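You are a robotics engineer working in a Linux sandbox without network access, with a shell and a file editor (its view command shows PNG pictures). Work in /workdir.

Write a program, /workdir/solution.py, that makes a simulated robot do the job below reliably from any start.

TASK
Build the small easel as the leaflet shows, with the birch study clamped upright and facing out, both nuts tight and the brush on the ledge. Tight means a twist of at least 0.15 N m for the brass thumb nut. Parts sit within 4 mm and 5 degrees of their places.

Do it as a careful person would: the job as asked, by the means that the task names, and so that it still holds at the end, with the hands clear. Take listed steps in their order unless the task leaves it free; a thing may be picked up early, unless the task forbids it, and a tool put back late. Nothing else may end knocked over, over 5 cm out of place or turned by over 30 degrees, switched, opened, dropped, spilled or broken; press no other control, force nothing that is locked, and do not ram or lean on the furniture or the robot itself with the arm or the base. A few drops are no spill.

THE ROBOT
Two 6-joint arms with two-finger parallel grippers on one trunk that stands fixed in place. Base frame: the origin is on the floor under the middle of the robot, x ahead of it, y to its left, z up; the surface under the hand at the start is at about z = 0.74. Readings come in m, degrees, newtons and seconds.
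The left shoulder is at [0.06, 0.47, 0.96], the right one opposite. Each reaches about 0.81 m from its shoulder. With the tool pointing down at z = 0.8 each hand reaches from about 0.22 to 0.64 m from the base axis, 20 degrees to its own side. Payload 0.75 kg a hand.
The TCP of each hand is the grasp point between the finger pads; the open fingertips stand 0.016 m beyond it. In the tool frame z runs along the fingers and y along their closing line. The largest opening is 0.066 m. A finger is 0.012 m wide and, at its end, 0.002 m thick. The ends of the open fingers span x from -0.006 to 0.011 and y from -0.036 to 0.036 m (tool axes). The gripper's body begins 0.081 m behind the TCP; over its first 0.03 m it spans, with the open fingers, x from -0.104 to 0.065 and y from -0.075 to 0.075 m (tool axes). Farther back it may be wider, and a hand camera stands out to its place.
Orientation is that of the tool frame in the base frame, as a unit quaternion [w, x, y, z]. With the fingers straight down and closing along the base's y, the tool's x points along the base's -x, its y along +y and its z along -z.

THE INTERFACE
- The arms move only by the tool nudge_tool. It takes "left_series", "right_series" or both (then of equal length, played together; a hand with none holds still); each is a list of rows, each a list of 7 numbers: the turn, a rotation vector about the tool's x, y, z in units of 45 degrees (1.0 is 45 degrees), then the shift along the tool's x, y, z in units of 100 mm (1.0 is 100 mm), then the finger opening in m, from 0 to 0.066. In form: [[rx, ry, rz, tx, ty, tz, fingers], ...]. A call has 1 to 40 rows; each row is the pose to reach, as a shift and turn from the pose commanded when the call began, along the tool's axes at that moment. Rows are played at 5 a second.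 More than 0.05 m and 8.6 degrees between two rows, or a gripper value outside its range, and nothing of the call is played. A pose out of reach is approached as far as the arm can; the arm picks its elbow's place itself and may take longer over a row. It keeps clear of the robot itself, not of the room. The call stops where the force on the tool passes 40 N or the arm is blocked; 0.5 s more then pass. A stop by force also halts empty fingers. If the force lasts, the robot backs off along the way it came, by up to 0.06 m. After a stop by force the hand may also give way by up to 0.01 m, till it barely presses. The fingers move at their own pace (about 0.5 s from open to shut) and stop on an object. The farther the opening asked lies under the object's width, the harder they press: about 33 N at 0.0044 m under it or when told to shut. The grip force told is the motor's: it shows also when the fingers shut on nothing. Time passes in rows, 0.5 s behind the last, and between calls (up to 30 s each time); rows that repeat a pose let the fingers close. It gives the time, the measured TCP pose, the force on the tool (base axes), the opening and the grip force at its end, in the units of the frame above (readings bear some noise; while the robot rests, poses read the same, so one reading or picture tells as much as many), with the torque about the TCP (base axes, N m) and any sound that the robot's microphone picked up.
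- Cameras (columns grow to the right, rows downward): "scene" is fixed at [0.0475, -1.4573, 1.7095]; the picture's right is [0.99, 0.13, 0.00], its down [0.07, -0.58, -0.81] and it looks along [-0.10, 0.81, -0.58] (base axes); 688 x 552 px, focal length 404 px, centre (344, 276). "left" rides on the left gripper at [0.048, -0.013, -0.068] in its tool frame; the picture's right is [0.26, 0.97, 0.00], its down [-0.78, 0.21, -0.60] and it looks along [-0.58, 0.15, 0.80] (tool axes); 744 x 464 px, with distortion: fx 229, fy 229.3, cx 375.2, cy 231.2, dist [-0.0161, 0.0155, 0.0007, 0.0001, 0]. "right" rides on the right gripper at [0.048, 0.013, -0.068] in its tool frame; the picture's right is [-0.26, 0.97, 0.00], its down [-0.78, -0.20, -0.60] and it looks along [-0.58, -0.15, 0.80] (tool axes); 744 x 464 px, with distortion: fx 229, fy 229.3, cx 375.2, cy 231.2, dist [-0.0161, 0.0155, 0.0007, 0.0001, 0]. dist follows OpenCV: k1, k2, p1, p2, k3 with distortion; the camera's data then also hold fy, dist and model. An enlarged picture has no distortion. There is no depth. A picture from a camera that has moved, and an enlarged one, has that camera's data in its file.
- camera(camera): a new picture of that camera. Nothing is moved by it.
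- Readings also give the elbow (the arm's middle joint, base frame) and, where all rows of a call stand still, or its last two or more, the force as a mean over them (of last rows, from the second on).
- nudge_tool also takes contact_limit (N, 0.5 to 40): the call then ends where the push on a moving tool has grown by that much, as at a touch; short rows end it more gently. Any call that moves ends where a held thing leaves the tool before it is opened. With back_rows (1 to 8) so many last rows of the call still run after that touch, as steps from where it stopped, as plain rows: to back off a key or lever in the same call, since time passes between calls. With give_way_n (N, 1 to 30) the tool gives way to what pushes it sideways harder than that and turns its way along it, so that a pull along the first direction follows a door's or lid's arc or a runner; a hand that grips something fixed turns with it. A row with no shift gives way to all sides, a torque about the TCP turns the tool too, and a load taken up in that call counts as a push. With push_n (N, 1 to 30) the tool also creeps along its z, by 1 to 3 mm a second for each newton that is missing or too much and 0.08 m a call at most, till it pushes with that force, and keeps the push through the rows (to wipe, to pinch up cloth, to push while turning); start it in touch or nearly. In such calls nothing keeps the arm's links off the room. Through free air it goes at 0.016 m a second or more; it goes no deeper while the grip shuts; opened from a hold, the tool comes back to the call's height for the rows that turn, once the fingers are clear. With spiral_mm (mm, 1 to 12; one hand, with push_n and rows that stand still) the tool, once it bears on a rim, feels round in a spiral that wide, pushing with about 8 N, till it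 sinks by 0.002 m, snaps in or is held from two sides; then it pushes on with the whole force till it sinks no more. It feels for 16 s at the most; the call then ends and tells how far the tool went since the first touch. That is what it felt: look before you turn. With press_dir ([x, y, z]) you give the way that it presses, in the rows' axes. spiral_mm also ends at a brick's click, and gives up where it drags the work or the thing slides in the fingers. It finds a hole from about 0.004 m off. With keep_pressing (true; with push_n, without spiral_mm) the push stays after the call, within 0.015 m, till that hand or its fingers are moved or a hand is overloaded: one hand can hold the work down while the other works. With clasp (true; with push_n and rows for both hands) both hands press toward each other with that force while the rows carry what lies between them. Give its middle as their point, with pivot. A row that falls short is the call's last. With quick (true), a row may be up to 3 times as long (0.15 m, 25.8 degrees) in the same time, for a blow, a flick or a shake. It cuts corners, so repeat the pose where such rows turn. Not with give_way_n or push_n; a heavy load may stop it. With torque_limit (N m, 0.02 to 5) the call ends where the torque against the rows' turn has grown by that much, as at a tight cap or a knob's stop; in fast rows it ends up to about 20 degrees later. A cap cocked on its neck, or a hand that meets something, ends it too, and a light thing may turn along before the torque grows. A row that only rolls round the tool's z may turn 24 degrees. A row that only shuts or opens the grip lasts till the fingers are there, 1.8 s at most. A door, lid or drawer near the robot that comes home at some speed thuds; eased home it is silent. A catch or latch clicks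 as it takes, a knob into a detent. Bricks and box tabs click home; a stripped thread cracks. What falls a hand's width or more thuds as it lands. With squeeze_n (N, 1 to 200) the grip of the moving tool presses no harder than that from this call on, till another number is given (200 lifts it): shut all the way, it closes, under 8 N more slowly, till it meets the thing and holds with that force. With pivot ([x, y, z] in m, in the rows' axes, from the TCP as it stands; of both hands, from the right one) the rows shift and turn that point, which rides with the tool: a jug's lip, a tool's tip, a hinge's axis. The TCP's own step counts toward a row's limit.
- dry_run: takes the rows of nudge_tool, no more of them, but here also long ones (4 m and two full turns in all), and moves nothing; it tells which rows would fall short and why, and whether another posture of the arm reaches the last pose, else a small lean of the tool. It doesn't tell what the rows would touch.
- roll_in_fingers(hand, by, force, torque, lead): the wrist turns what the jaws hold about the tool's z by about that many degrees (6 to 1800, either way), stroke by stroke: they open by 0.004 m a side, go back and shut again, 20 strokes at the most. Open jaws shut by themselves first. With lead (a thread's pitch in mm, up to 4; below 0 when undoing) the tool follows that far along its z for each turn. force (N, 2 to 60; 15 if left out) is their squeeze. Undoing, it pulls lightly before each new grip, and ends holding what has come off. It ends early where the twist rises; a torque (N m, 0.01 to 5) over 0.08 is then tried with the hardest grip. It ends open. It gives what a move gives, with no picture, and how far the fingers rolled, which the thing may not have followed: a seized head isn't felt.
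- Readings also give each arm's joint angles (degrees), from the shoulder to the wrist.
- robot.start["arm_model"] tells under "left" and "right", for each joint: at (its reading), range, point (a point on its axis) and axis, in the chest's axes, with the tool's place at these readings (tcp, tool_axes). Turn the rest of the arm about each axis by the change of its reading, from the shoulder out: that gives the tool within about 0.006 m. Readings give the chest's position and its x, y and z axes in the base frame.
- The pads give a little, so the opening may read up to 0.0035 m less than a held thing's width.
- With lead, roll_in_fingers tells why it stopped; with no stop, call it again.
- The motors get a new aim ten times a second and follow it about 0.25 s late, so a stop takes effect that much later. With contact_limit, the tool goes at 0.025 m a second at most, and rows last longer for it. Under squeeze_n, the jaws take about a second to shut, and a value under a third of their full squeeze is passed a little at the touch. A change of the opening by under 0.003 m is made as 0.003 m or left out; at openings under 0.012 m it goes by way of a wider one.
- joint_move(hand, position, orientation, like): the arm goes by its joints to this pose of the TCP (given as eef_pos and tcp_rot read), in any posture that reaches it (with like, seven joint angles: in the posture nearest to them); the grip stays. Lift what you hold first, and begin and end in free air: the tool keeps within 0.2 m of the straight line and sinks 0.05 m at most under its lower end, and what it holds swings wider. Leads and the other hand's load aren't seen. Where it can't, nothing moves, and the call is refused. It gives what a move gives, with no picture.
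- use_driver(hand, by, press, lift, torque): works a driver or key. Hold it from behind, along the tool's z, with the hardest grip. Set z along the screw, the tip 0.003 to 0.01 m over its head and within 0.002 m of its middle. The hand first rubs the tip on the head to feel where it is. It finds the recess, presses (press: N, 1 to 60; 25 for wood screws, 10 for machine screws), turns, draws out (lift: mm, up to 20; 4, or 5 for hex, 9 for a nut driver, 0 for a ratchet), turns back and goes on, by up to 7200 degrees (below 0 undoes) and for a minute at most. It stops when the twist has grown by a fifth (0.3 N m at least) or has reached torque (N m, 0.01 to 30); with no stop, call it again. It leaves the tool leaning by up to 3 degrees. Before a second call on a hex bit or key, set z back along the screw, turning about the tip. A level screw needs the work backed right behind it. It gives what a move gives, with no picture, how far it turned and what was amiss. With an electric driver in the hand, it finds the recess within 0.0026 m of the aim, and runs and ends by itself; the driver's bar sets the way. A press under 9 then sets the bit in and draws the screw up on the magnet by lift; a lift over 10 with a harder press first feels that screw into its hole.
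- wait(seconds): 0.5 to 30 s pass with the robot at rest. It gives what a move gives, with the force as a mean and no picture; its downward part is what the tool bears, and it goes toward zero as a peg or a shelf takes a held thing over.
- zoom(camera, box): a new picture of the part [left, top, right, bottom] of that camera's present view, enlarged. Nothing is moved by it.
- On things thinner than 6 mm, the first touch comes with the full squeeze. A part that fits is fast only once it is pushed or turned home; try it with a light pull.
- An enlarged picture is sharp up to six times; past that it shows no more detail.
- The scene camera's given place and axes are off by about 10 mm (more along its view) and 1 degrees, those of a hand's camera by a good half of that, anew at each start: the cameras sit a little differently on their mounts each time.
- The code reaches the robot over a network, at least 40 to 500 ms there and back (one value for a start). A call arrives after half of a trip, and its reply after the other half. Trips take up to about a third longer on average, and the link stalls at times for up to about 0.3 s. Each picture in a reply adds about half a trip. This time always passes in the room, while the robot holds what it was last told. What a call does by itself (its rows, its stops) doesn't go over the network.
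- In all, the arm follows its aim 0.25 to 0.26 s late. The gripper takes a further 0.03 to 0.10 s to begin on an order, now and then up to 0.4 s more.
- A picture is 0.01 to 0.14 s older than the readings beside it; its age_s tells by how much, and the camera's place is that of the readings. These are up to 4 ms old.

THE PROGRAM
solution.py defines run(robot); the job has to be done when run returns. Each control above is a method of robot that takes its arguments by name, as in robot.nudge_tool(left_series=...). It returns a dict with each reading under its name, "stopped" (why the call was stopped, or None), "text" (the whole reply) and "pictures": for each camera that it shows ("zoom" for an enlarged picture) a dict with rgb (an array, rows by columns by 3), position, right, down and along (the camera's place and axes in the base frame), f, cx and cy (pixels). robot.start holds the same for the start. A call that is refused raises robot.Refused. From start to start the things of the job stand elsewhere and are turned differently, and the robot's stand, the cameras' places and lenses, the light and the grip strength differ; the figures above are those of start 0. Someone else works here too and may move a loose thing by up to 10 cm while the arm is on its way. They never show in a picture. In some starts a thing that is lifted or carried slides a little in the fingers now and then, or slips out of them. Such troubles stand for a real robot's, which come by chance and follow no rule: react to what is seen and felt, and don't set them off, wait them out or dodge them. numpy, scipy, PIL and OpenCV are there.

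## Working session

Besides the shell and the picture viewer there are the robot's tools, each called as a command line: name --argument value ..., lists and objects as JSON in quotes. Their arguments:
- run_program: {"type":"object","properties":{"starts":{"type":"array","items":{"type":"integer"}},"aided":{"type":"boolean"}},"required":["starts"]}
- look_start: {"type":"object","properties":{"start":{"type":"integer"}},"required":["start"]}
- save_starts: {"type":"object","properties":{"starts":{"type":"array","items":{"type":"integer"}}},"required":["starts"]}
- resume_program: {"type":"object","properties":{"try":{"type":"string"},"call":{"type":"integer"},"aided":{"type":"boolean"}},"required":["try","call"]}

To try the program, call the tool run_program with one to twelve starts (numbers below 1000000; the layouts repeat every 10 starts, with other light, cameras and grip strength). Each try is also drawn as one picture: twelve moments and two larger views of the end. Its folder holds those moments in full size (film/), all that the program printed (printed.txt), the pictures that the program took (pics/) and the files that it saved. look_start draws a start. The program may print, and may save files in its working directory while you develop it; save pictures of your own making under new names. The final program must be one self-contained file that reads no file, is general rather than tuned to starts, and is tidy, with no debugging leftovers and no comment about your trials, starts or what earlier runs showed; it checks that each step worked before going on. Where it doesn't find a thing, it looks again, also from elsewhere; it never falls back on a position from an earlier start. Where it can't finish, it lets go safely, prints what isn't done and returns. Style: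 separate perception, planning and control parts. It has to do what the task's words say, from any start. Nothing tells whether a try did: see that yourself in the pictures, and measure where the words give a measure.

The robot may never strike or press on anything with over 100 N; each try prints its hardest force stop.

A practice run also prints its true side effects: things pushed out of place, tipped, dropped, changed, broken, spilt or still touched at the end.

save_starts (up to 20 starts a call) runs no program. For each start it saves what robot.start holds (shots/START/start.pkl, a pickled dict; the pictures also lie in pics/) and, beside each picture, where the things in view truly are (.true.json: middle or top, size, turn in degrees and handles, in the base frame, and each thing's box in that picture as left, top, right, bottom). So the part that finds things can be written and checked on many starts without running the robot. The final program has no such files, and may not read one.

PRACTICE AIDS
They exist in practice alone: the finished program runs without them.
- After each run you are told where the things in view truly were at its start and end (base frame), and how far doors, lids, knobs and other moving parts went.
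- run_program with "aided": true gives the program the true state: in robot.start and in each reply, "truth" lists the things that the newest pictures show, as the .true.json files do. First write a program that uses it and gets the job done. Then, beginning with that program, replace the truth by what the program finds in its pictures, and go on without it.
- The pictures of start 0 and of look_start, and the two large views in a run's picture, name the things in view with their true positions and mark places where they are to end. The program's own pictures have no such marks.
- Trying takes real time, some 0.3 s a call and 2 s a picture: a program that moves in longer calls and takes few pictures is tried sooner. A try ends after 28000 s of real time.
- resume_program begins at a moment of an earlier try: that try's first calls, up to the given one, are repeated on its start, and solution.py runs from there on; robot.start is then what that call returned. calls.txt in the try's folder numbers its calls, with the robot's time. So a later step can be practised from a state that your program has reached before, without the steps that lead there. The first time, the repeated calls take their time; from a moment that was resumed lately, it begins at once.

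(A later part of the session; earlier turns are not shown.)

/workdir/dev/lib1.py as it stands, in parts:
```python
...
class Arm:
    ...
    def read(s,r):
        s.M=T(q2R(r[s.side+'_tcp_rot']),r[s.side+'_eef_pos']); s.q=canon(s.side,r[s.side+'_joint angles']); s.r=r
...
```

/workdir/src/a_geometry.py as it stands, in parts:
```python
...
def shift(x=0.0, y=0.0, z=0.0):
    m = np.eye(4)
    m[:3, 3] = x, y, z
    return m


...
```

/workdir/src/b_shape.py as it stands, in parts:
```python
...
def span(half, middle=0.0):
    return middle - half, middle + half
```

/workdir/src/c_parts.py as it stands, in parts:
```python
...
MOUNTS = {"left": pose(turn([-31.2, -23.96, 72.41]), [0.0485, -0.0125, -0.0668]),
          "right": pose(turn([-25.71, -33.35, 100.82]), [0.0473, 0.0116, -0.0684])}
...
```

View /workdir/pics/m.png

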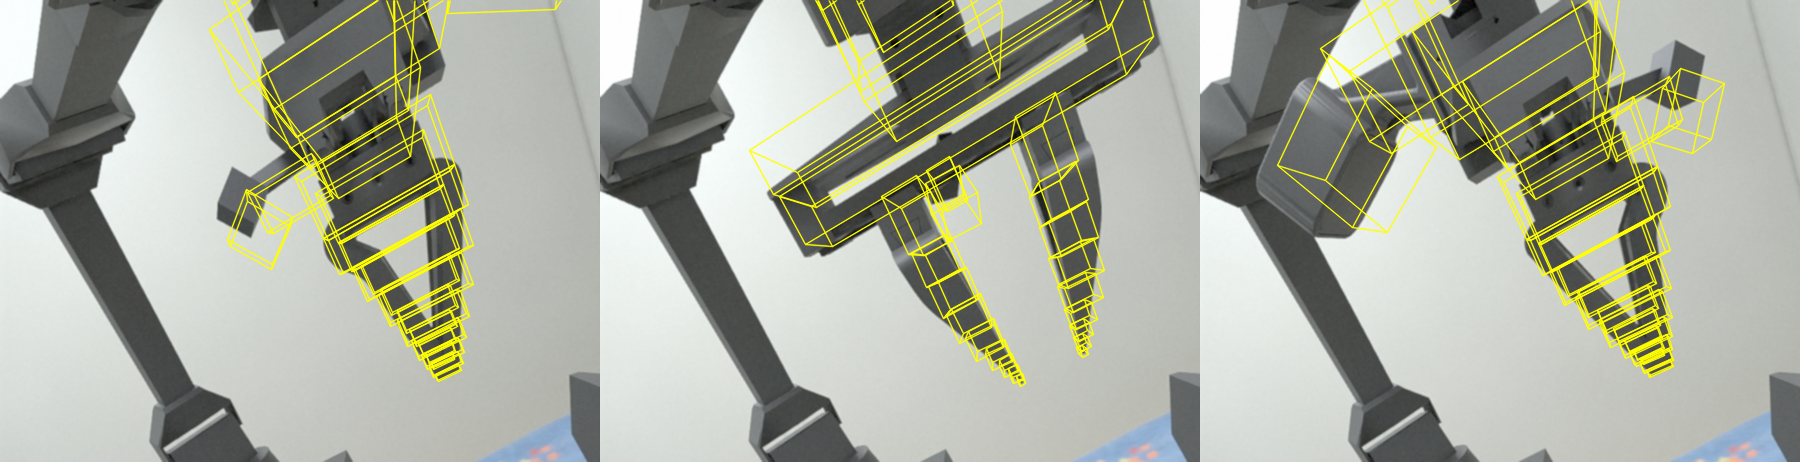

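```bash
cd /workdir && cat src/a_geometry.py src/b_shape.py src/c_parts.py
```

```text
import functools
import heapq
import itertools

import cv2
import numpy as np
from scipy.spatial.transform import Rotation

# ============================================================================
# GEOMETRY. Lengths are in metres and angles in degrees. A pose is a 4 x 4
# matrix. A twist is (shift, rotation vector in radians) in the pose's own axes.
# ============================================================================

EX, EY, EZ = np.eye(3)


def unit(v):
    v = np.asarray(v, float)
    return v / np.maximum(np.linalg.norm(v, axis=-1, keepdims=True), 1e-12)


def shift(x=0.0, y=0.0, z=0.0):
    m = np.eye(4)
    m[:3, 3] = x, y, z
    return m


def pose(rotation, position):
    m = np.eye(4)
    m[:3, :3], m[:3, 3] = rotation[:3, :3], position
    return m


def skew(v):
    return np.array([[0, -v[2], v[1]], [v[2], 0, -v[0]], [-v[1], v[0], 0.0]])


def turn(vector):
    """The pose that turns by a rotation vector."""
    m = np.eye(4)
    m[:3, :3] = cv2.Rodrigues(np.radians(np.asarray(vector, float)))[0]
    return m


def rx(angle):
    return turn(EX * angle)


def ry(angle):
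    return turn(EY * angle)


def rz(angle):
    return turn(EZ * angle)


def turn_of(m):
    """The rotation vector of a pose."""
    return Rotation.from_matrix(m[:3, :3]).as_rotvec(degrees=True)


def inv(m):
    return pose(m[:3, :3].T, -m[:3, :3].T @ m[:3, 3])


def apply(m, points):
    return np.asarray(points, float) @ m[:3, :3].T + m[:3, 3]


def from_twist(twist):
    return pose(turn(np.degrees(twist[3:])), twist[:3])


def to_twist(m):
    return np.r_[m[:3, 3], np.radians(turn_of(m))]


def adjoint(m):
    """Carries a twist from the axes of m into those of its parent."""
    a = np.zeros((6, 6))
    a[:3, :3] = a[3:, 3:] = m[:3, :3]
    a[:3, 3:] = skew(m[:3, 3]) @ m[:3, :3]
    return a


def spread(millimetres, degrees):
    """Covariance of a twist from standard deviations (one or three of each)."""
    return np.diag(np.r_[np.ones(3) * millimetres / 1000, np.radians(np.ones(3) * degrees)] ** 2)


def angle_between(a, b):
    return float(np.degrees(np.arccos(np.clip(unit(a) @ unit(b), -1, 1))))


def apart(a, b):
    """Distance and angle between two poses."""
    cosine = (np.trace(a[:3, :3].T @ b[:3, :3]) - 1) / 2
    return float(np.linalg.norm(a[:3, 3] - b[:3, 3])), float(np.degrees(np.arccos(np.clip(cosine, -1, 1))))


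def blend(a, b, share):
    """The pose part of the way from a to b."""
    return pose(a @ turn(turn_of(inv(a) @ b) * share), a[:3, 3] + (b - a)[:3, 3] * share)


def heading(m):
    return float(np.degrees(np.arctan2(m[1, 0], m[0, 0])))


def wrap(angle):
    return (angle + 180.0) % 360.0 - 180.0


# ============================================================================
# SHAPES of the easel's parts and of the robot's hand
# ============================================================================


class Shape:
    """Convex solids, and points along their edges. Builders take millimetres."""

    def __init__(self, material, pitch=1.5):
        self.material, self.pitch = material, pitch / 1000
        self.solids, self.rows, self.frames, self.halves = [], [], [], []

    def line(self, frame, a, b, first, second, radius=0.0, side=0, slack=0.12):
        """An edge between two faces' normals, or one side (1 or -1) of a round rod."""
        a, b = apply(frame, np.array([a, b]) / 1000)
        first, second = np.array([first, second]) @ frame[:3, :3].T
        count = max(1, int(np.linalg.norm(b - a) / self.pitch - 0.5))
        inset = 0 if side else radius / 1000 * (first + second) / (1 + first @ second)
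        points = a - inset + (b - a) * ((np.arange(count) + 1.0) / (count + 1))[:, None]
        facts = np.r_[unit(b - a), first, second, radius / 1000, side, (slack + 0.12 * radius * (not side)) / 1000]
        self.rows.append(np.c_[points, np.tile(facts, (count, 1)), np.arange(count)])

    def solid(self, frame, corners, normals, inset):
        """Adds a solid that hides what lies behind it, and the block round it that can collide."""
        low, high = corners.min(axis=0) / 1000, corners.max(axis=0) / 1000
        self.frames.append(frame @ shift(*(low + high) / 2))
        self.halves.append((high - low) / 2)
        corners, normals = apply(frame, corners / 1000), np.vstack([normals, -EZ, EZ]) @ frame[:3, :3].T
        planes = np.c_[normals, (corners @ normals.T).max(axis=0) - inset / 1000]
        self.solids.append((planes, self.frames[-1][:3, 3], np.linalg.norm(self.halves[-1])))

    def loft(self, sections, frame=np.eye(4), radius=0.3, edges=True, slack=0.12, ends=(True, True)):
        """A convex solid through rectangles (z, x0, x1, y0, y1)."""
        rings = np.array([[(x0, y0, z), (x1, y0, z), (x1, y1, z), (x0, y1, z)] for z, x0, x1, y0, y1 in sections], float)
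        faces = unit(np.cross(np.roll(rings, -1, axis=1)[:-1] - rings[:-1], rings[1:] - rings[:-1]))
        self.solid(frame, rings.reshape(-1, 3), faces.reshape(-1, 3), 0.25 + 0.45 * radius)
        if edges:
            layers = np.vstack([[[-EZ] * 4], faces, [[EZ] * 4]])
            for level, ring in enumerate(rings):
                for k in range(4):
                    if (level == 0 and ends[0]) or (level == len(rings) - 1 and ends[1]):
                        self.line(frame, ring[k], ring[(k + 1) % 4], layers[level, k], layers[level + 1, k], radius, 0, slack)
                    if level:
                        self.line(frame, rings[level - 1, k], ring[k], layers[level, k], layers[level, k - 1], radius, 0, slack)
        return self

    def box(self, x, y, z, **options):
        return self.loft([(z[0], *x, *y), (z[1], *x, *y)], **options)

    def rim(self, outline, z, up, frame=np.eye(4), hole=True, slack=0.12):
        """The rim of a hole, or of a disc, in a face that looks up (1) or down (-1)."""
        start = len(self.rows)
        for a, b in zip(outline, np.roll(outline, -1, axis=0)):
            wall = unit([b[1] - a[1], a[0] - b[0], 0]) * (-1 if hole else 1)
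            self.line(frame, [*a, z], [*b, z], EZ * up, wall, slack=slack)
        if len(outline) > 4:
            arcs = np.array_split(np.vstack(self.rows[start:]), 4)
            self.rows[start:] = [np.c_[arc[:, :-1], np.arange(len(arc))] for arc in arcs]
        return self

    def rod(self, profile, frame=np.eye(4), edges=True, slack=0.15):
        """A round solid through circles (z, radius)."""
        around = np.c_[circle(1, 12), np.zeros(12)]
        for (z0, r0), (z1, r1) in zip(profile, profile[1:]):
            self.solid(frame, np.vstack([around * min(r0, r1) + EZ * z for z in (z0, z1)]), around, 0.3 + 0.05 * min(r0, r1))
            for side in (1, -1) if edges else ():
                self.line(frame, (0, 0, z0), (0, 0, z1), EX, EY, r0, side, slack)
                row = self.rows[-1]
                row[:, 12] = np.linspace(r0, r1, len(row) + 2)[1:-1] / 1000
        return self

    def done(self):
        """Drops the edge points at which two solids join, and packs the rest."""
        rows = np.vstack(self.rows) if self.rows else np.zeros((0, 16))
        edge = np.repeat(np.arange(len(self.rows)), [len(row) for row in self.rows]).astype(int)
        keep = np.ones(len(rows), bool)
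        for out, back in ((rows[:, 6:9], rows[:, 9:12]), (rows[:, 9:12], rows[:, 6:9])):
            probe = rows[:, :3] + out * (rows[:, 12:13] + 0.0015) - back * 0.001
            for planes, _, _ in self.solids:
                inside = (probe @ planes[:, :3].T < planes[:, 3]).all(axis=1)
                own = ((rows[:, :3] - (out + back) * 0.001) @ planes[:, :3].T < planes[:, 3]).all(axis=1)
                keep &= ~inside | own | (rows[:, 13] != 0)
        self.frames, self.halves = np.array(self.frames), np.array(self.halves)
        rows, self.edge = rows[keep], edge[keep]
        self.point, self.direction, self.first, self.second = np.split(rows[:, :12], 4, axis=1)
        self.radius, self.side, self.slack, self.rank = rows[:, 12], rows[:, 13], rows[:, 14], rows[:, 15].astype(int)
        return self

    def solids_at(self, place, grow=0.0):
        result = []
        for planes, centre, radius in self.solids:
            normals = planes[:, :3] @ place[:3, :3].T
            result.append((np.c_[normals, planes[:, 3] + normals @ place[:3, 3] + grow], apply(place, centre), radius + 2 * grow))
        return result

    def contour(self, eye):
        """Seen from eye: the edge points, their outward sides, which are silhouettes, which show."""
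        sight = unit(eye - self.point)
        first, second = (np.einsum("ij,ij->i", sight, normal) for normal in (self.first, self.second))
        round_rod = self.side != 0
        against_air = (np.minimum(first, second) < 0.03) | round_rod
        across, middle = unit(np.cross(sight, self.direction)), unit(self.first + self.second)
        sign = np.where(round_rod, self.side, np.sign(np.einsum("ij,ij->i", across, middle)))
        outward = np.where(against_air[:, None], across * sign[:, None], middle)
        seen = (np.maximum(first, second) > 0.08) | round_rod
        seen &= np.abs(np.einsum("ij,ij->i", sight, self.direction)) < 0.97
        if self.material in ("finger", "board"):
            seen &= against_air
        return self.point + outward * self.radius[:, None], outward, against_air, seen


def rectangle(x, y, half_x, half_y):
    return np.array([(-1, -1), (1, -1), (1, 1), (-1, 1)]) * (half_x, half_y) + (x, y)


def circle(radius, count, y=0.0):
    angles = np.arange(count) * 2 * np.pi / count
    return np.c_[np.cos(angles) * radius, np.sin(angles) * radius + y]


def span(half, middle=0.0):
    return middle - half, middle + half


LEAN = 10.9
SOCKETS = shift(-0.0253, 0, 0.0427) @ ry(LEAN)
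SOCKET_DEPTH, POST_GAP = 0.030, 0.070
BOARD_HALF = np.array([0.175, 0.370])
BOARD_THICKNESS = 0.011
HOLDER, RESTS = shift(0.135, -0.255, 0), shift(-0.145, 0, 0)
POSTS_ACROSS = (-70, 0, 70)


def base_shape():
    shape = Shape("wood")
    for y in ((95, 119), (-119, -95)):
        shape.box(span(92.3), y, (3, 29), radius=1.3)
    shape.box(span(17), span(95), (-35, 0), frame=SOCKETS).box((61, 84.5), span(96), (6.8, 24.8))
    for y in POSTS_ACROSS:
        shape.rim(rectangle(0, y, 8.35, 9.4), 0, 1, SOCKETS)
    return shape.done()


def post_shape(length, chamfer, inset):
    sections = [(0, inset), (chamfer, 0), (length - 5, 0), (length, 3)]
    return Shape("wood").loft([(z, *span(8 - less), *span(9 - less)) for z, less in sections])


def ledge_shape():
    shape = Shape("wood").box((-42.8, 15.1), span(105), (0, 13.5))
    for x in ((-42.8, -39.6), (-24.9, -21.9)):
        shape.box(x, span(105), (11.5, 20.5))
    for y in POSTS_ACROSS:
        shape.rim(rectangle(0, y, 8.8, 9.8), 13.5, 1).rim(rectangle(0, y, 8.8, 9.8), 0, -1)
    return shape.done()


def study_shape():
    picture = rectangle(0, 0, 56.15, 83.6)
    return Shape("any").box(span(6), span(90), (0, 125)).rim(picture, 0, 1, shift(-0.006, 0, 0.0625) @ ry(-90)).done()


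def clamp_shape():
    shape = Shape("wood").box(span(28), span(25), (0, 18.6))
    for frame in (np.eye(4), rz(180)):
        shape.loft([(-6.4, 26, 28, -25, 25), (2, 19.5, 28, -25, 25)], frame)
    return shape.rim(rectangle(0, 0, 8.55, 9.6), 18.6, 1).rim(rectangle(0, 0, 8.55, 9.6), 0, -1).done()


def rail_shape():
    shape = Shape("wood").box(span(15), span(90), (0, 14))
    for z, up in ((14, 1), (0, -1)):
        shape.rim(rectangle(0, 0, 8.8, 9.8), z, up).rim(circle(4.5, 16, 70), z, up).rim(circle(4.5, 16, -70), z, up)
    return shape.done()


def nut_shape():
    shape = Shape("brass", 0.8).rod([(4.6, 12.2), (15.4, 12.2)], slack=0.3).rod([(0, 7), (5.5, 7)])
    shape.rim(circle(11.5, 32), 16, 1, hole=False).rim(circle(12.2, 32), 4.6, -1, hole=False, slack=0.4)
    return shape.rim(circle(3.25, 12), 16, 1).rim(circle(7, 20), 0, -1, hole=False).rim(circle(3.25, 12), 0, -1).done()


def brush_shape():
    handle = [(-82, 2.2), (-70, 3.2), (-30, 5.3), (15, 5.4), (38, 4.3)]
    shape = Shape("teal").rod(handle, rx(-90), slack=0.3).rod([(38, 4.4), (85, 4.4)], rx(-90), edges=False)
    return shape.rim(circle(4.2, 12), 39, -1, rx(-90), hole=False, slack=0.5).done()


def board_shape():
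    shape = Shape("board", 4).box(span(1000 * BOARD_HALF[0]), span(1000 * BOARD_HALF[1]), (-1000 * BOARD_THICKNESS, 0))
    for side in (1, -1):
        for x in ((7, 21), (-21, -7)):
            shape.box(x, span(8, 60 * side), (0, 28), frame=HOLDER, edges=False)
        shape.box(span(13), span(4.5, 28.5 * side), (0, 17), frame=RESTS, edges=False)
    return shape.done()


SHAPES = {
    "board": board_shape(), "base": base_shape(), "ledge": ledge_shape(), "study": study_shape(),
    "upright": post_shape(205, 3.1, 1.8).rod([(205, 2.7), (230.5, 2.7)]).rim(circle(2.2, 8), 231, 1, hole=False, slack=0.3).done(),
    "mast": post_shape(250, 5, 3).done(), "clamp": clamp_shape(), "rail": rail_shape(), "nut": nut_shape(), "brush": brush_shape(),
}


def kind(name):
    """'upright 2' is of the kind 'upright'."""
    return name.split()[0]


SIDES = ("left", "right")
OTHER = {"left": "right", "right": "left"}
MOUNTS = {"left": pose(turn([-31.2, -23.96, 72.41]), [0.0485, -0.0125, -0.0668]),
          "right": pose(turn([-25.71, -33.35, 100.82]), [0.0473, 0.0116, -0.0684])}
FINGER = [(-81, -21, 21, 6, 22), (-58, -27, 28, 6, 21), (-40, -23, 21, 5.5, 20.5), (-22, -15.4, 15.9, 3.8, 18.7), (16, -1.35, 8.55, -0.13, 1.5)]
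FULLY_OPEN = 0.066


def finger_section(z, opening, sign, more=0.0):
    x0, x1, y0, y1 = (np.interp(z, [row[0] for row in FINGER], [row[k] for row in FINGER]) for k in range(1, 5))
    return (z, x0 - more, x1 + more, *sorted((sign * (opening / 2 + y0 - more), sign * (opening / 2 + y1 + more))))


def finger_tips(opening):
    """The straight ends of both fingers, whose edges show how the camera is mounted."""
    shape = Shape("finger", 1)
    for sign in (1, -1):
        shape.loft([finger_section(z, 1000 * opening, sign) for z in (-22, 16)], radius=0, ends=(False, True))
    return shape.done()


@functools.lru_cache(maxsize=None)
def finger_shadows(millimetres):
    """Both fingers, a little enlarged, as they hide things from a camera."""
    shape = Shape("finger")
    for sign, levels in itertools.product((1, -1), ((-22, 16.8), (-40, -21), (-58, -39), (-81, -57))):
        shape.loft([finger_section(z, millimetres, sign, 0.9) for z in levels], radius=0, edges=False)
    return shape.done()


@functools.lru_cache(maxsize=None)
def finger_blocks(millimetres):
    """Both fingers in thin slices, as they collide."""
    shape, levels = Shape("finger"), (-81, -58, -44, -30, -17, -6, 2, 8, 13, 16)
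    for sign, pair in itertools.product((1, -1), zip(levels, levels[1:])):
        shape.loft([finger_section(z, millimetres, sign) for z in pair], edges=False)
    return shape.done()


def solid_boxes(*boxes):
    shape = Shape("robot")
    for x, y, z, *frame in boxes:
        shape.box(x, y, z, frame=frame[0] if frame else np.eye(4), edges=False)
    return shape.done()


def hand_shape(side):
    return solid_boxes((span(22), span(75), (-100, -81)), (span(29), span(75), (-116, -100)), ((-45, 26), span(26), (-165, -105)),
                       (span(28), span(32), (-222, -160)), (span(22), span(22), span(17), shift(-0.079, 0, -0.119) @ ry(25)),
                       ((-70, -30), span(14), (-150, -118)), (span(10), span(10), (-19, 1), MOUNTS[side]),
                       ((20, 50), span(6, 1000 * MOUNTS[side][1, 3]), (-88, -72)))


HANDS = {side: hand_shape(side) for side in SIDES}
LINKS = {1: solid_boxes(((-30, 30), span(45), (0, 320)), ((0, 90), span(50), (270, 335))),
         2: solid_boxes((span(32), span(40), (-20, 300)))}
```

```bash
cd /workdir && cat src/d_linkage.py src/e_edges.py dev/env.py dev/tools.py dev/t12.py
```

```text
# ============================================================================
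# KINEMATICS of one arm: waist, shoulder, elbow, forearm roll, wrist, tool roll
# ============================================================================

UPPER_ARM, UPPER_ARM_KINK = float(np.hypot(0.3, 0.06)), float(np.degrees(np.arctan2(0.06, 0.3)))
FOREARM, HAND = 0.3, 0.1998
LOWEST = np.array([-120, -80, 20, -168, -100, -170.0])
HIGHEST = np.array([120, 68, 160, 168, 118, 170.0])
JOINT_AXIS = [2, 1, 1, 2, 1, 2]
MASSES = [(0.0, 0, 0, 0), (0.8, 0.01, 0, 0.21), (0.35, 0, 0, 0.1), (0.4, 0, 0, 0.25), (0.12, 0, 0, 0.04), (0.7, -0.012, 0, 0.105)]


def spin(axis, angles):
    """Rotation matrices about a coordinate axis."""
    cos, sin = np.cos(np.radians(angles)), np.sin(np.radians(angles))
    i, j = (axis + 1) % 3, (axis + 2) % 3
    m = np.zeros(np.shape(angles) + (3, 3))
    m[..., axis, axis], m[..., i, i], m[..., j, j], m[..., j, i], m[..., i, j] = 1, cos, cos, sin, -sin
    return m


class Linkage:
    """Angles and poses may be stacked along leading axes."""

    def __init__(self, root):
        self.root = root

    def frames(self, angles):
        """The poses of the six links, each on its joint's axis, and of the TCP."""
        angles = np.asarray(angles, float)
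        frames = np.tile(np.eye(4), angles.shape[:-1] + (7, 1, 1))
        rotation, position = self.root[:3, :3], self.root[:3, 3]
        for k, reach in enumerate([(0, 0, 0), (0.06, 0, 0.3), (0, 0, 0), (0, 0, FOREARM), (0, 0, 0), (0, 0, HAND)]):
            rotation = rotation @ spin(JOINT_AXIS[k], angles[..., k])
            frames[..., k, :3, :3], frames[..., k, :3, 3] = rotation, position
            position = position + rotation @ reach
        frames[..., 6, :3, :3], frames[..., 6, :3, 3] = rotation, position
        return frames

    def tool(self, angles):
        return self.frames(angles)[..., 6, :, :]

    def jacobian(self, angles):
        """The tool's twist for one radian of each joint."""
        frames = self.frames(angles)
        axes, back = frames[np.arange(6), :3, JOINT_AXIS], frames[6, :3, :3].T
        return np.vstack([back @ np.cross(axes, frames[6, :3, 3] - frames[:6, :3, 3]).T, back @ axes.T])

    def weight(self, angles):
        """The torque of the links' own weight on each joint, in N m."""
        frames = self.frames(angles)
        pulls = np.array([-9.8 * mass[0] * EZ for mass in MASSES])
        centres = np.array([apply(frame, mass[1:]) for frame, mass in zip(frames, MASSES)])
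        return np.array([np.cross(centres[k:] - frames[k, :3, 3], pulls[k:]).sum(axis=0) @ frames[k, :3, JOINT_AXIS[k]]
                         for k in range(6)])

    def postures(self, tools):
        """Both postures of the wrist for each pose; not-a-number where out of reach."""
        tools = inv(self.root) @ tools
        wrist = tools[..., :3, 3] - tools[..., :3, 2] * HAND
        far = np.linalg.norm(wrist, axis=-1)
        with np.errstate(invalid="ignore"):
            slope = np.degrees(np.arccos(wrist[..., 2] / far))
            lift = np.degrees(np.arccos((UPPER_ARM ** 2 + far ** 2 - FOREARM ** 2) / (2 * UPPER_ARM * far)))
            drop = np.degrees(np.arccos((FOREARM ** 2 + far ** 2 - UPPER_ARM ** 2) / (2 * FOREARM * far)))
        waist = np.degrees(np.arctan2(wrist[..., 1], wrist[..., 0]))
        rest = np.swapaxes(spin(2, waist) @ spin(1, slope + drop), -1, -2) @ tools[..., :3, :3]
        arm = [waist, slope - lift - UPPER_ARM_KINK, drop + lift + UPPER_ARM_KINK]
        both = []
        for sign in (1, -1):
            hand = [np.arctan2(sign * rest[..., 1, 2], sign * rest[..., 0, 2]), sign * np.arccos(np.clip(rest[..., 2, 2], -1, 1)),
                    np.arctan2(sign * rest[..., 2, 1], -sign * rest[..., 2, 0])]
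            both.append(np.stack(arm + list(np.degrees(hand)), axis=-1))
        angles = np.stack(both, axis=-2)
        angles[~np.all((angles > LOWEST) & (angles < HIGHEST), axis=-1)] = np.nan
        return angles

    def nearest(self, tool, angles):
        """The posture for a pose that lies nearest to given angles, or None."""
        both = self.postures(tool)
        distance = np.nan_to_num(np.abs(both - angles).sum(axis=1), nan=np.inf)
        return both[distance.argmin()] if np.isfinite(distance.min()) else None


# ============================================================================
# PERCEPTION 1: fitting a shape's edges to a picture
# ============================================================================


def ramp(value, low, high):
    return np.clip((value - low) / (high - low), 0.0, 1.0)


class Picture:
    """An undistorted picture with its pinhole model."""

    def __init__(self, data, tint=(0.0, 0.0)):
        rgb = np.ascontiguousarray(data["rgb"])
        self.f, self.centre = float(data["f"]), np.array([data["cx"], data["cy"]], float)
        if "dist" in data:
            given = np.array([[self.f, 0, data["cx"]], [0, data["fy"], data["cy"]], [0, 0, 1]])
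            wanted = np.array([[self.f, 0, data["cx"]], [0, self.f, data["cy"]], [0, 0, 1]])
            rgb = cv2.undistort(rgb, given, np.array(data["dist"], float), None, wanted)
        self.centre -= 0.5
        self.rgb = cv2.GaussianBlur(rgb.astype(np.float32), (0, 0), 0.7)
        self.size = np.array(rgb.shape[1::-1])
        self.tint = np.array(tint, float)
        self.black = 0.25 * float(np.percentile(self.rgb[::4, ::4].max(axis=2), 90))

    def project(self, points):
        return points[..., :2] / np.maximum(points[..., 2:], 1e-4) * self.f + self.centre

    def contains(self, pixels, margin=0):
        return np.all((pixels >= margin) & (pixels <= self.size - 1 - margin), axis=-1)

    def sample(self, pixels):
        """Colours at a two-dimensional array of pixels."""
        return cv2.remap(self.rgb, pixels.astype(np.float32), None, cv2.INTER_LINEAR, borderMode=cv2.BORDER_REPLICATE)

    def hues(self, colours):
        """Warmth and greenness, both zero for the work board's grey."""
        red, green, blue = np.moveaxis(np.log(colours + 6.0), -1, 0)
        return red - blue - self.tint[0], green - (red + blue) / 2 - self.tint[1]

    def looks_like(self, material, colours):
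        """How well colours suit a material, from 0 to 1."""
        warmth, greenness = self.hues(colours)
        lit = ramp(colours.max(axis=-1), 0.6 * self.black, 1.3 * self.black)
        if material == "wood":
            return ramp(warmth, 0.18, 0.36)
        if material == "brass":
            return np.maximum(ramp(warmth, 0.2, 0.4), ramp(colours.min(axis=-1), 235, 250))
        if material == "teal":
            return ramp(-warmth, 0.2, 0.45) * ramp(greenness, 0.03, 0.15)
        if material == "board":
            return ramp(-np.abs(warmth), -0.25, -0.13) * ramp(-np.abs(greenness), -0.12, -0.07) * lit
        if material == "finger":
            return ramp(-colours.max(axis=-1), -2.4 * self.black, -1.4 * self.black) * ramp(-np.abs(warmth), -0.6, -0.4)
        if material == "robot":
            return (1 - lit) * ramp(-warmth, -0.45, -0.3)
        return np.ones_like(warmth)


def hidden(points, solids):
    """Which points (camera axes) lie behind one of the convex solids (planes, camera axes)."""
    result = np.zeros(len(points), bool)
    for planes, centre, radius in solids:
        along = np.clip(points @ centre / np.einsum("ij,ij->i", points, points), 0, 1)
        near = np.flatnonzero(~result & (np.linalg.norm(points * along[:, None] - centre, axis=1) < radius))
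        if len(near):
            rate = points[near] @ planes[:, :3].T
            rate[np.abs(rate) < 1e-9] = 1e-9
            reach = planes[:, 3] / rate
            enter = np.where(rate < 0, reach, 0.0).max(axis=1)
            leave = np.where(rate > 0, reach, 1.0).min(axis=1)
            result[near] = enter < leave
    return result


class Outline:
    """The edge points of a shape that a picture should show, at one pose of the shape."""

    def __init__(self, picture, shape, place, others=(), spacing=4.0):
        self.picture, self.shape = picture, shape
        eye = inv(place)[:3, 3]
        local, outward, against_air, seen = shape.contour(eye)
        points = apply(place, local)
        pixels = picture.project(points)
        ahead = picture.project(points + shape.direction @ place[:3, :3].T * 1e-4) - pixels
        pace = np.linalg.norm(ahead, axis=1) * shape.pitch / 1e-4
        stride = np.maximum(1, np.round(spacing / np.maximum(pace, 0.05))).astype(int)
        seen &= (points[:, 2] > 0.012) & picture.contains(pixels, 4) & (shape.rank % stride == stride // 2)
        index = np.flatnonzero(seen)
        index = index[~hidden(points[index], list(others) + shape.solids_at(place))]
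        self.index, self.pixels, self.points = index, pixels[index], points[index]
        self.against_air, self.edge = against_air[index], shape.edge[index]
        self.tangent = unit(ahead[index])
        normal = self.tangent[:, ::-1] * [1, -1]
        out = picture.project(self.points + outward[index] @ place[:3, :3].T * 1e-4) - self.pixels
        self.normal = normal * np.where(np.einsum("ij,ij->i", normal, out) < 0, -1, 1)[:, None]
        depth = self.points[:, 2:]
        slope = np.c_[self.normal, -np.einsum("ij,ij->i", self.normal, self.points[:, :2] / depth)]
        slope = (slope * picture.f / depth) @ place[:3, :3]
        self.jacobian = np.c_[slope, np.cross(local[index], slope)]
        self.scale = picture.f / depth[:, 0]

    def __len__(self):
        return len(self.index)

    def search(self, reach, keep=4):
        """Finds the best steps in colour within reach pixels across each point."""
        picture, offsets = self.picture, np.arange(-reach - 4, reach + 5)
        line = self.pixels[:, None] + offsets[None, :, None] * self.normal[:, None]
        colours = sum(picture.sample(line + s * self.tangent[:, None]) for s in (-1.5, 0, 1.5)) / 3
        change = colours[:, 2:] - colours[:, :-2]
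        grey = change.mean(axis=2)
        size = np.sqrt(grey ** 2 + 1.5 * ((change - grey[..., None]) ** 2).sum(axis=2))
        before, here, after = size[:, 2:-4], size[:, 3:-3], size[:, 4:-2]
        inner = (colours[:, 1:-7] + colours[:, 2:-6]) / 2
        outer = (colours[:, 6:-2] + colours[:, 7:-1]) / 2
        contrast = here / (colours[:, 4:-4].mean(axis=2) + 30)
        score = ramp(contrast, 0.02, 0.09) * (0.75 + 0.25 * ramp(contrast, 0.09, 0.3))
        score *= (here >= before) & (here > after) & picture.contains(line[:, 4:-4], 2)
        material = self.shape.material
        inside, outside = picture.looks_like(material, inner), picture.looks_like(material, outer)
        if material == "finger":
            score *= inside * ramp(outer.mean(axis=2) / (inner.mean(axis=2) + 3), 1.15, 1.6)
        elif material != "any":
            beyond = 0.1 if material == "board" else 0.55
            score *= inside * np.where(self.against_air[:, None], 1 - (1 - beyond) * outside, 0.4 + 0.6 * outside)
        if material not in ("finger", "any"):
            score *= 1 - 0.7 * picture.looks_like("robot", outer)
        fine = 0.5 * (before - after) / np.minimum(before - 2 * here + after, -1e-6)
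        best = np.argsort(-score, axis=1)[:, :keep]
        self.offset = np.take_along_axis(offsets[4:-4] + np.clip(fine, -0.5, 0.5), best, axis=1)
        self.score = np.take_along_axis(score, best, axis=1)
        return self

    def match(self, twist, tolerance):
        """For each point the nearest step's offset, and how well it agrees."""
        miss = self.offset - (self.jacobian @ twist)[:, None]
        width = np.hypot(tolerance, self.scale * self.shape.slack[self.index])[:, None]
        agree = self.score * np.exp(-0.5 * (miss / width) ** 2)
        best = agree.argmax(axis=1)[:, None]
        return np.take_along_axis(self.offset, best, axis=1)[:, 0], np.take_along_axis(agree, best, axis=1)[:, 0]

    def weights(self, agree):
        """Inverse variances; the points of one edge share its error."""
        count = np.bincount(self.edge, agree)[self.edge]
        shared = 0.25 ** 2 + (self.scale * self.shape.slack[self.index]) ** 2
        return agree / (0.5 ** 2 + count * shared)

    def guesses(self, root, reach, rng):
        """Twists that explain the steps well, drawn from the covariance root @ root.T."""
        basis, grid = self.jacobian @ root, np.arange(-reach, reach + 1)
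        rows = np.arange(len(self))[:: max(1, len(self) // 160)]
        basis, miss = basis[rows], self.offset[rows, :, None] - grid
        width = max(1.5, reach / 8)
        trials = rng.normal(size=(2500, 6)) * 1.2
        trials[0] = 0
        curvature = basis.T @ basis / len(rows)
        while True:
            table = (self.score[rows, :, None] * np.exp(-0.5 * (miss / width) ** 2)).max(axis=1)
            table[:, [0, -1]] = 0
            at = np.clip(np.rint(trials @ basis.T), -reach, reach).astype(int) + reach
            value = table[np.arange(len(rows)), at].mean(axis=1) - 0.004 * (trials ** 2).sum(axis=1)
            order = np.argsort(-value)[:300]
            moves, leaders = trials[order] @ basis.T, []
            free = np.ones(len(order), bool)
            while free.any() and len(leaders) < 12:
                first = np.flatnonzero(free)[0]
                leaders.append(trials[order[first]])
                free &= np.sqrt(((moves - moves[first]) ** 2).mean(axis=1)) > 1.5 * width
            if width <= 1.5:
                return [root @ leader for leader in leaders[:3]]
            step = np.linalg.cholesky(np.linalg.inv(np.eye(6) * 2 + curvature * 4 / width ** 2))
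            noise = rng.normal(size=(len(leaders), 150, 6)) @ step.T
            noise[:, 0] = 0
            trials = (np.array(leaders)[:, None] + noise).reshape(-1, 6)
            width = max(1.5, width * 0.65)


class Fit:
    """A shape's pose in a camera's axes, as the edges and a prior guess give it."""

    def __init__(self, picture, shape, prior, covariance, others, start, tolerances):
        self.place, self.quality, self.count, self.value = start, 0.0, 0, -1.0
        stiffness = np.linalg.inv(covariance)
        for tolerance in tolerances:
            self.outline = outline = Outline(picture, shape, self.place, others)
            self.count = len(outline)
            if self.count < 6:
                return
            outline.search(int(3 + 2 * tolerance))
            back, twist = to_twist(inv(self.place) @ prior), np.zeros(6)
            for _ in range(4):
                offset, agree = outline.match(twist, tolerance)
                weighted = outline.jacobian.T * outline.weights(agree)
                self.information, pull = weighted @ outline.jacobian, weighted @ offset
                twist = np.linalg.solve(self.information + stiffness, pull + stiffness @ back)
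            self.place = self.place @ from_twist(twist)
            self.pull = pull - self.information @ twist
        self.agree = outline.match(twist, 1.0)[1]
        self.quality = float(self.agree.mean())
        self.surprise = float((twist - back) @ stiffness @ (twist - back))
        self.value = self.quality - 0.003 * self.surprise


def fit_shape(picture, shape, prior, covariance, others=()):
    """The best Fit near the prior pose, or None where too little of the shape is in view."""
    outline = Outline(picture, shape, prior, others)
    if len(outline) < 8:
        return None
    covariance = covariance + spread(0.02, 0.005)
    root = np.linalg.cholesky(covariance)
    doubt = float(np.percentile(np.linalg.norm(outline.jacobian @ root, axis=1), 80))
    if doubt < 1.2:
        fits = [Fit(picture, shape, prior, covariance, others, prior, (1.8, 0.9))]
    else:
        reach = int(min(3 * doubt + 4, 70))
        twists = outline.search(reach, keep=6).guesses(root, reach, np.random.default_rng(0))
        steps = (4.0, 2.5, 1.5, 0.9) if doubt > 5 else (2.5, 1.5, 0.9)
        fits = [Fit(picture, shape, prior, covariance, others, prior @ from_twist(t), steps) for t in twists]
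    best = max(fits, key=lambda fit: fit.value * min(1.0, fit.count / (0.7 * len(outline))))
    best.doubt = doubt
    return best if best.count >= 6 else None


import pickle,time,json,sys,glob,os
for f in sorted(glob.glob('/workdir/src/*.py')): exec(compile(open(f).read(),f,'exec'))
exec(open('/workdir/dev/tools.py').read())
np.set_printoptions(precision=2,suppress=True,linewidth=170)
U=np.array([1e3,1e3,1e3,57.3,57.3,57.3])
def overlay(pic,items,name=None):
    im=np.clip(pic.rgb,0,255).astype(np.uint8)
    for o,ag in items:
        for k,u in enumerate(o.pixels):
            c=(0,0,255) if ag is None else ((0,200,0) if ag[k]>.3 else (255,0,0))
            cv2.circle(im,tuple(int(v) for v in np.rint(u*8)),8,c,-1,cv2.LINE_AA,3)
    if name: cv2.putText(im,name,(5,18),0,.55,(255,0,255),2)
    return im
def sheet(ims,fn,n=3,scale=1):
    while len(ims)%n: ims=ims+[ims[0]*0]
    h=max(i.shape[0] for i in ims); w=max(i.shape[1] for i in ims)
    ims=[np.pad(i,((0,h-i.shape[0]),(0,w-i.shape[1]),(0,0))) for i in ims]
    W=np.vstack([np.hstack(ims[k:k+n]) for k in range(0,len(ims),n)])
    cv2.imwrite(fn,cv2.resize(W,None,fx=scale,fy=scale,interpolation=cv2.INTER_AREA)[...,::-1])
def campose(p):
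    u,_,v=np.linalg.svd(np.c_[p['right'],p['down'],p['along']]); return pose(u@v,p['position'])
def drawblocks(im,pic,poses,halves,col=(255,255,0)):
    S=np.array(list(itertools.product((-1,1),repeat=3)))
    for M,h in zip(poses,halves):
        P=apply(M,S*h); u=pic.project(P)
        for a in range(8):
            for b in (1,2,4):
                if a<a^b and P[a,2]>.01 and P[a^b,2]>.01: cv2.line(im,tuple(int(v) for v in u[a]),tuple(int(v) for v in u[a^b]),col,1,cv2.LINE_AA)
def logpics(run,tag): return [e for e in pickle.load(open(f'/workdir/runs/{run}/log.pkl','rb')) if e[0]=='pic' and e[2] in tag]
exec(open('dev/env.py').read())
L=pickle.load(open('runs/007_start5/log.pkl','rb'))
G=[(L[i],L[i+1]) for i in range(len(L)-1) if L[i][0]=='pic' and L[i][2]=='grip']
X,M0=pickle.load(open('dev/grip.pkl','rb')); ims=[]
for e,o in G[:6]:
    pic=Picture(e[3],(.05,0)); Y=X@inv(M0)@o[1]; Y=fit_shape(pic,finger_tips(o[2]),Y,spread(1,.3)).place
    im=(255*(overlay(pic,[])/255)**.6).astype(np.uint8)
    for s in (HANDS['left'],finger_blocks(30)): drawblocks(im,pic,Y@s.frames,s.halves)
    ims.append(im[:,:600])
sheet([ims[k] for k in (0,2,4)],'pics/m.png',3,1)
```

```bash
cd /workdir && python - <<'E'
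import re
s=open('src/c_parts.py').read()
s=s.replace("(-58, -27, 28, 6, 21), (-40, -23, 21, 5.5, 20.5)","(-58, -27, 28, 6, 23), (-40, -23, 21, 5.5, 24)")
s=s.replace("(span(22), span(22), span(17), shift(-0.079, 0, -0.119) @ ry(25))","(span(23), span(22), span(17), shift(-0.085, 0, -0.126) @ ry(25))")
s=s.replace("(span(10), span(10), (-19, 1), MOUNTS[side])","(span(10), span(10), (-28, -2), MOUNTS[side])")
s=s.replace("((20, 50), span(6, 1000 * MOUNTS[side][1, 3]), (-88, -72))","((20, 55), span(6, 1000 * MOUNTS[side][1, 3]), (-96, -80))")
open('src/c_parts.py','w').write(s)
E
python dev/t12.py && cat dev/lib1.py dev/kin.py dev/e5.py && git add -A . >/dev/null 2>&1; cat .gitignore; du -sh runs shots
```

```text
import time, pickle, json
CAMX={'left':T(rv([-31.2,-24,72.4]),[.048,-.013,-.068]),'right':T(rv([-25.7,-33.4,100.8]),[.048,.013,-.068])}
LOG=[]
class Arm:
    def __init__(s,robot,side):
        s.robot=robot; s.side=side; s.read(robot.start); s.C=s.M.copy(); s.w=0.066
    def read(s,r):
        s.M=T(q2R(r[s.side+'_tcp_rot']),r[s.side+'_eef_pos']); s.q=canon(s.side,r[s.side+'_joint angles']); s.r=r
    def near(s,M,q=None):
        q=s.q if q is None else q
        c=ik(s.side,M)
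        return min(c,key=lambda a:np.abs(a-q).sum()) if c else None
    def play(s,poses,hold=0,**kw):
        poses=list(poses)+[poses[-1]]*hold
        while poses:
            part,poses=poses[:40],poses[40:]
            rows=[]
            for P in part:
                D=inv(s.C)@P; rows.append([*map(float,lg(D[:3,:3])/45),*map(float,D[:3,3]/.1),float(s.w)])
            r=s.robot.nudge_tool(**{s.side+'_series':rows},**kw); s.read(r); s.C=part[-1]
            LOG.append(('move',s.side,s.C.copy(),{k:v for k,v in r.items() if k!='pictures'}))
            extra=[l for l in r['text'].split('\n') if not l.startswith(('left_','right_','chest','clock','right joints','left joints'))]
            if r['stopped'] or extra: print('  !',r['stopped'],extra)
            if r['stopped'] or 'out of reach' in r['text']: s.C=s.M.copy(); break
        return r
    def report(s,tag=''):
        qc=s.near(s.C)
        print(tag,s.side,s.C[:3,3],'err',((s.M-s.C)[:3,3]*1000).round(1),lg(s.M[:3,:3]@s.C[:3,:3].T).round(2),'dq',None if qc is None else (s.q-qc).round(1),'F',s.r[s.side+'_ft_force'],'w',s.r[s.side+'_width'])
    def line(s,M,step=0.04,ang=8.0,w=None,**kw):
        if w is not None: s.w=w
        d=M[:3,3]-s.C[:3,3]; v=lg(M[:3,:3]@s.C[:3,:3].T)
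        n=max(1,int(np.ceil(max(np.linalg.norm(d)/step,np.linalg.norm(v)/ang))))
        return s.play([T(rv(v*k/n)@s.C[:3,:3],s.C[:3,3]+d*k/n) for k in range(1,n+1)],**kw)
    def joint(s,q,step=0.04,ang=8.0,w=None,**kw):
        if w is not None: s.w=w
        q0=s.near(s.C)
        P=[fk(s.side,q0+(q-q0)*k/200) for k in range(201)]
        c=np.r_[0,np.cumsum([max(np.linalg.norm((b-a)[:3,3])/step,np.linalg.norm(lg(a[:3,:3].T@b[:3,:3]))/ang,np.abs(q-q0).max()/200/12) for a,b in zip(P,P[1:])])]
        n=max(1,int(np.ceil(c[-1])))
        return s.play([fk(s.side,q0+(q-q0)*np.interp(c[-1]*k/n,c,np.arange(201)/200)) for k in range(1,n+1)],**kw)
    def view_pose(s,target,dist,az,el,pix=(375,130),zmin=0.80,prefer=None):
        """camera at target+dist*dir(az,el); the target at pixel pix"""
        d=np.array([np.cos(np.radians(az))*np.cos(np.radians(el)),np.sin(np.radians(az))*np.cos(np.radians(el)),np.sin(np.radians(el))])
        c=np.array(target)+d*dist; ray=unit([(pix[0]-375)/229,(pix[1]-231)/229,1])
        R0=Rot.align_vectors([-d],[ray])[0].as_matrix(); best=None
        for a in range(0,360,10):
            M=T(rv(d*a)@R0,c)@inv(CAMX[s.side])
            pts=np.array([[0,.036,.016],[0,-.036,.016],[.065,0,-.08],[-.104,0,-.08],[0,.075,-.08],[0,-.075,-.08],[0,0,-.25]])@M[:3,:3].T+M[:3,3]
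            if pts[:,2].min()<zmin: continue
            for q in ik(s.side,M):
                if q[4]<15 or q[2]<22 or np.min(np.r_[q-LO,HI-q])<4: continue
                cost=np.abs(q-(s.q if prefer is None else prefer))[3:].sum()
                if best is None or cost<best[0]: best=(cost,q)
        return None if best is None else best[1]
    def shot(s,target=None,size=0.2,tag=''):
        if target is None: r=s.robot.camera(camera=s.side); p=r['pictures'][s.side]
        else:
            X=inv(s.M@CAMX[s.side])@np.r_[target,1]; u=375+229*X[0]/X[2]; v=231+229*X[1]/X[2]; h=max(229*size/2/X[2],39); w=h*744/464
            w=min(w,371); h=min(h,231); u=np.clip(u,w,743-w); v=np.clip(v,h,463-h)
            r=s.robot.zoom(camera=s.side,box=[int(u-w),int(v-h),int(u+w),int(v+h)]); p=r['pictures']['zoom']
        LOG.append(('pic',s.side,tag,p,s.M.copy(),s.q.copy(),s.r[s.side+'_width'],r.get('truth')))
        return p
def dump(): pickle.dump(LOG,open('log.pkl','wb'))
import numpy as np
from scipy.spatial.transform import Rotation as Rot
np.set_printoptions(precision=4, suppress=True, linewidth=160)
def Rx(a): c,s=np.cos(np.radians(a)),np.sin(np.radians(a)); return np.array([[1,0,0],[0,c,-s],[0,s,c]])
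def Ry(a): c,s=np.cos(np.radians(a)),np.sin(np.radians(a)); return np.array([[c,0,s],[0,1,0],[-s,0,c]])
def Rz(a): c,s=np.cos(np.radians(a)),np.sin(np.radians(a)); return np.array([[c,-s,0],[s,c,0],[0,0,1]])
def q2R(q): return Rot.from_quat([q[1],q[2],q[3],q[0]]).as_matrix()
def R2q(R):
    q=Rot.from_matrix(R).as_quat(); return [float(q[3]),float(q[0]),float(q[1]),float(q[2])]
def rv(v): return Rot.from_rotvec(np.array(v,float),degrees=True).as_matrix()
def lg(R): return Rot.from_matrix(R).as_rotvec(degrees=True)
def T(R=np.eye(3),p=(0,0,0)):
    M=np.eye(4); M[:3,:3]=R; M[:3,3]=p; return M
def inv(M): return T(M[:3,:3].T,-M[:3,:3].T@M[:3,3])
def unit(v): v=np.array(v,float); return v/np.linalg.norm(v)
DOWN=np.diag([-1.,1,-1])
SH={'left':np.array([.06,.47,.96]),'right':np.array([.06,-.47,.96])}
SG={'left':np.array([-1,1,1,-1,1,-1.]),'right':np.ones(6)}
L1=np.hypot(.3,.06); A1=np.degrees(np.arctan2(.06,.3)); L2=.3; L3=.1998
LO=np.array([-175,-104,2,-175,-105,-175.]); HI=np.array([175,70,178,175,126,175.])
def canon(side,q7): return np.array(q7,float)[[0,1,3,4,5,6]]*SG[side]
def fk(side,q):
    R=Rz(q[0]); e=SH[side]+R@Ry(q[1]+A1)@[0,0,L1]; R=R@Ry(q[1]+q[2]); w=e+R[:,2]*L2
    R=R@Rz(q[3])@Ry(q[4])@Rz(q[5]); return T(R,w+R[:,2]*L3)
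def ik(side,M):
    w=M[:3,3]-M[:3,2]*L3-SH[side]; d=np.linalg.norm(w)
    if d>L1+L2-1e-4 or d<0.1: return []
    q0=np.degrees(np.arctan2(w[1],w[0])); a=np.degrees(np.arccos(w[2]/d))
    b=np.degrees(np.arccos((L1*L1+d*d-L2*L2)/(2*L1*d))); c=np.degrees(np.arccos((L2*L2+d*d-L1*L1)/(2*L2*d)))
    q1=a-b-A1; q2=a+c-q1
    W=(Rz(q0)@Ry(q1+q2)).T@M[:3,:3]
    out=[]
    for s in (1,-1):
        q4=s*np.degrees(np.arccos(np.clip(W[2,2],-1,1))); q3=np.degrees(np.arctan2(s*W[1,2],s*W[0,2])); q5=np.degrees(np.arctan2(s*W[2,1],-s*W[2,0]))
        q=np.array([q0,q1,q2,q3,q4,q5])
        if np.all(q>LO) and np.all(q<HI): out.append(q)
    return out
def run(robot):
    R=Arm(robot,'right'); L=Arm(robot,'left'); rng=np.random.default_rng(1)
    tr=robot.start['truth']; tr=tr['things'] if isinstance(tr,dict) else tr
    c=np.array([t['centre'] for t in tr if t['name']=='easel base'][0])
    PT=np.array([[0,.036,.016],[0,-.036,.016],[.065,0,-.08],[-.104,0,-.08],[0,.075,-.08],[0,-.075,-.08],[0,0,-.2],[0,0,-.13]])
    def ok(A,q):
        M=fk(A.side,q); P=PT@M[:3,:3].T+M[:3,3]
        return P[:,2].min()>.9 and P[:,0].max()<c[0]+.2 and P[:,0].min()>.2 and (P[:,1]*(1 if A is L else -1)).min()>-.2
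    park={'left':T(DOWN,[.3,.42,1.03]),'right':T(DOWN,[.3,-.42,1.03])}
    for A in (L,R): A.joint(A.near(park[A.side]))
    for A in (L,R):
        for w in (.066,.03): A.line(A.C,w=w,hold=3); r=robot.zoom(camera=A.side,box=[170,90,570,340]); LOG.append(('pic',A.side,'fing',r['pictures']['zoom'],A.M.copy(),A.q.copy(),A.r[A.side+'_width'],r.get('truth')))
        A.w=.066; n=0; trail=[A.q.copy()]
        while n<22:
            q=np.clip(A.near(A.C)+rng.normal(size=6)*[12,20,25,35,35,50],[-90,-60,25,-120,-80,-170],[90,60,150,120,115,170])
            if abs(q[4])<12: continue
            X=inv(fk(A.side,q)@CAMX[A.side])@np.r_[c,1]
            if X[2]<.12 or X[2]>.36 or abs(X[0]/X[2])>.7 or not -.75<X[1]/X[2]<-.25: continue
            q0=A.near(A.C)
            if not all(ok(A,q0+(q-q0)*s) for s in np.linspace(0,1,15)): continue
            A.joint(q,hold=1); A.shot(c,.26,tag='cal'); n+=1; trail.append(q)
            if n%5==0:
                for d in (np.array([1,-1.5,2,2,-2,2.]),np.array([-1,1.5,-2,-2,2,-2.])):
                    A.play([fk(A.side,q+2*d),fk(A.side,q+2*d),fk(A.side,q+d),fk(A.side,q)],hold=1); A.shot(c,.26,tag='back')
        q=A.near(A.C); up=A.C.copy(); A.joint(ik(A.side,park[A.side])[0]) if all(ok(A,q+(ik(A.side,park[A.side])[0]-q)*s) for s in np.linspace(0,1,15)) else [A.joint(t) for t in trail[::-1]]
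    dump()
runs
shots
pics
start0
*.pkl
441M	runs
46M	shots
```

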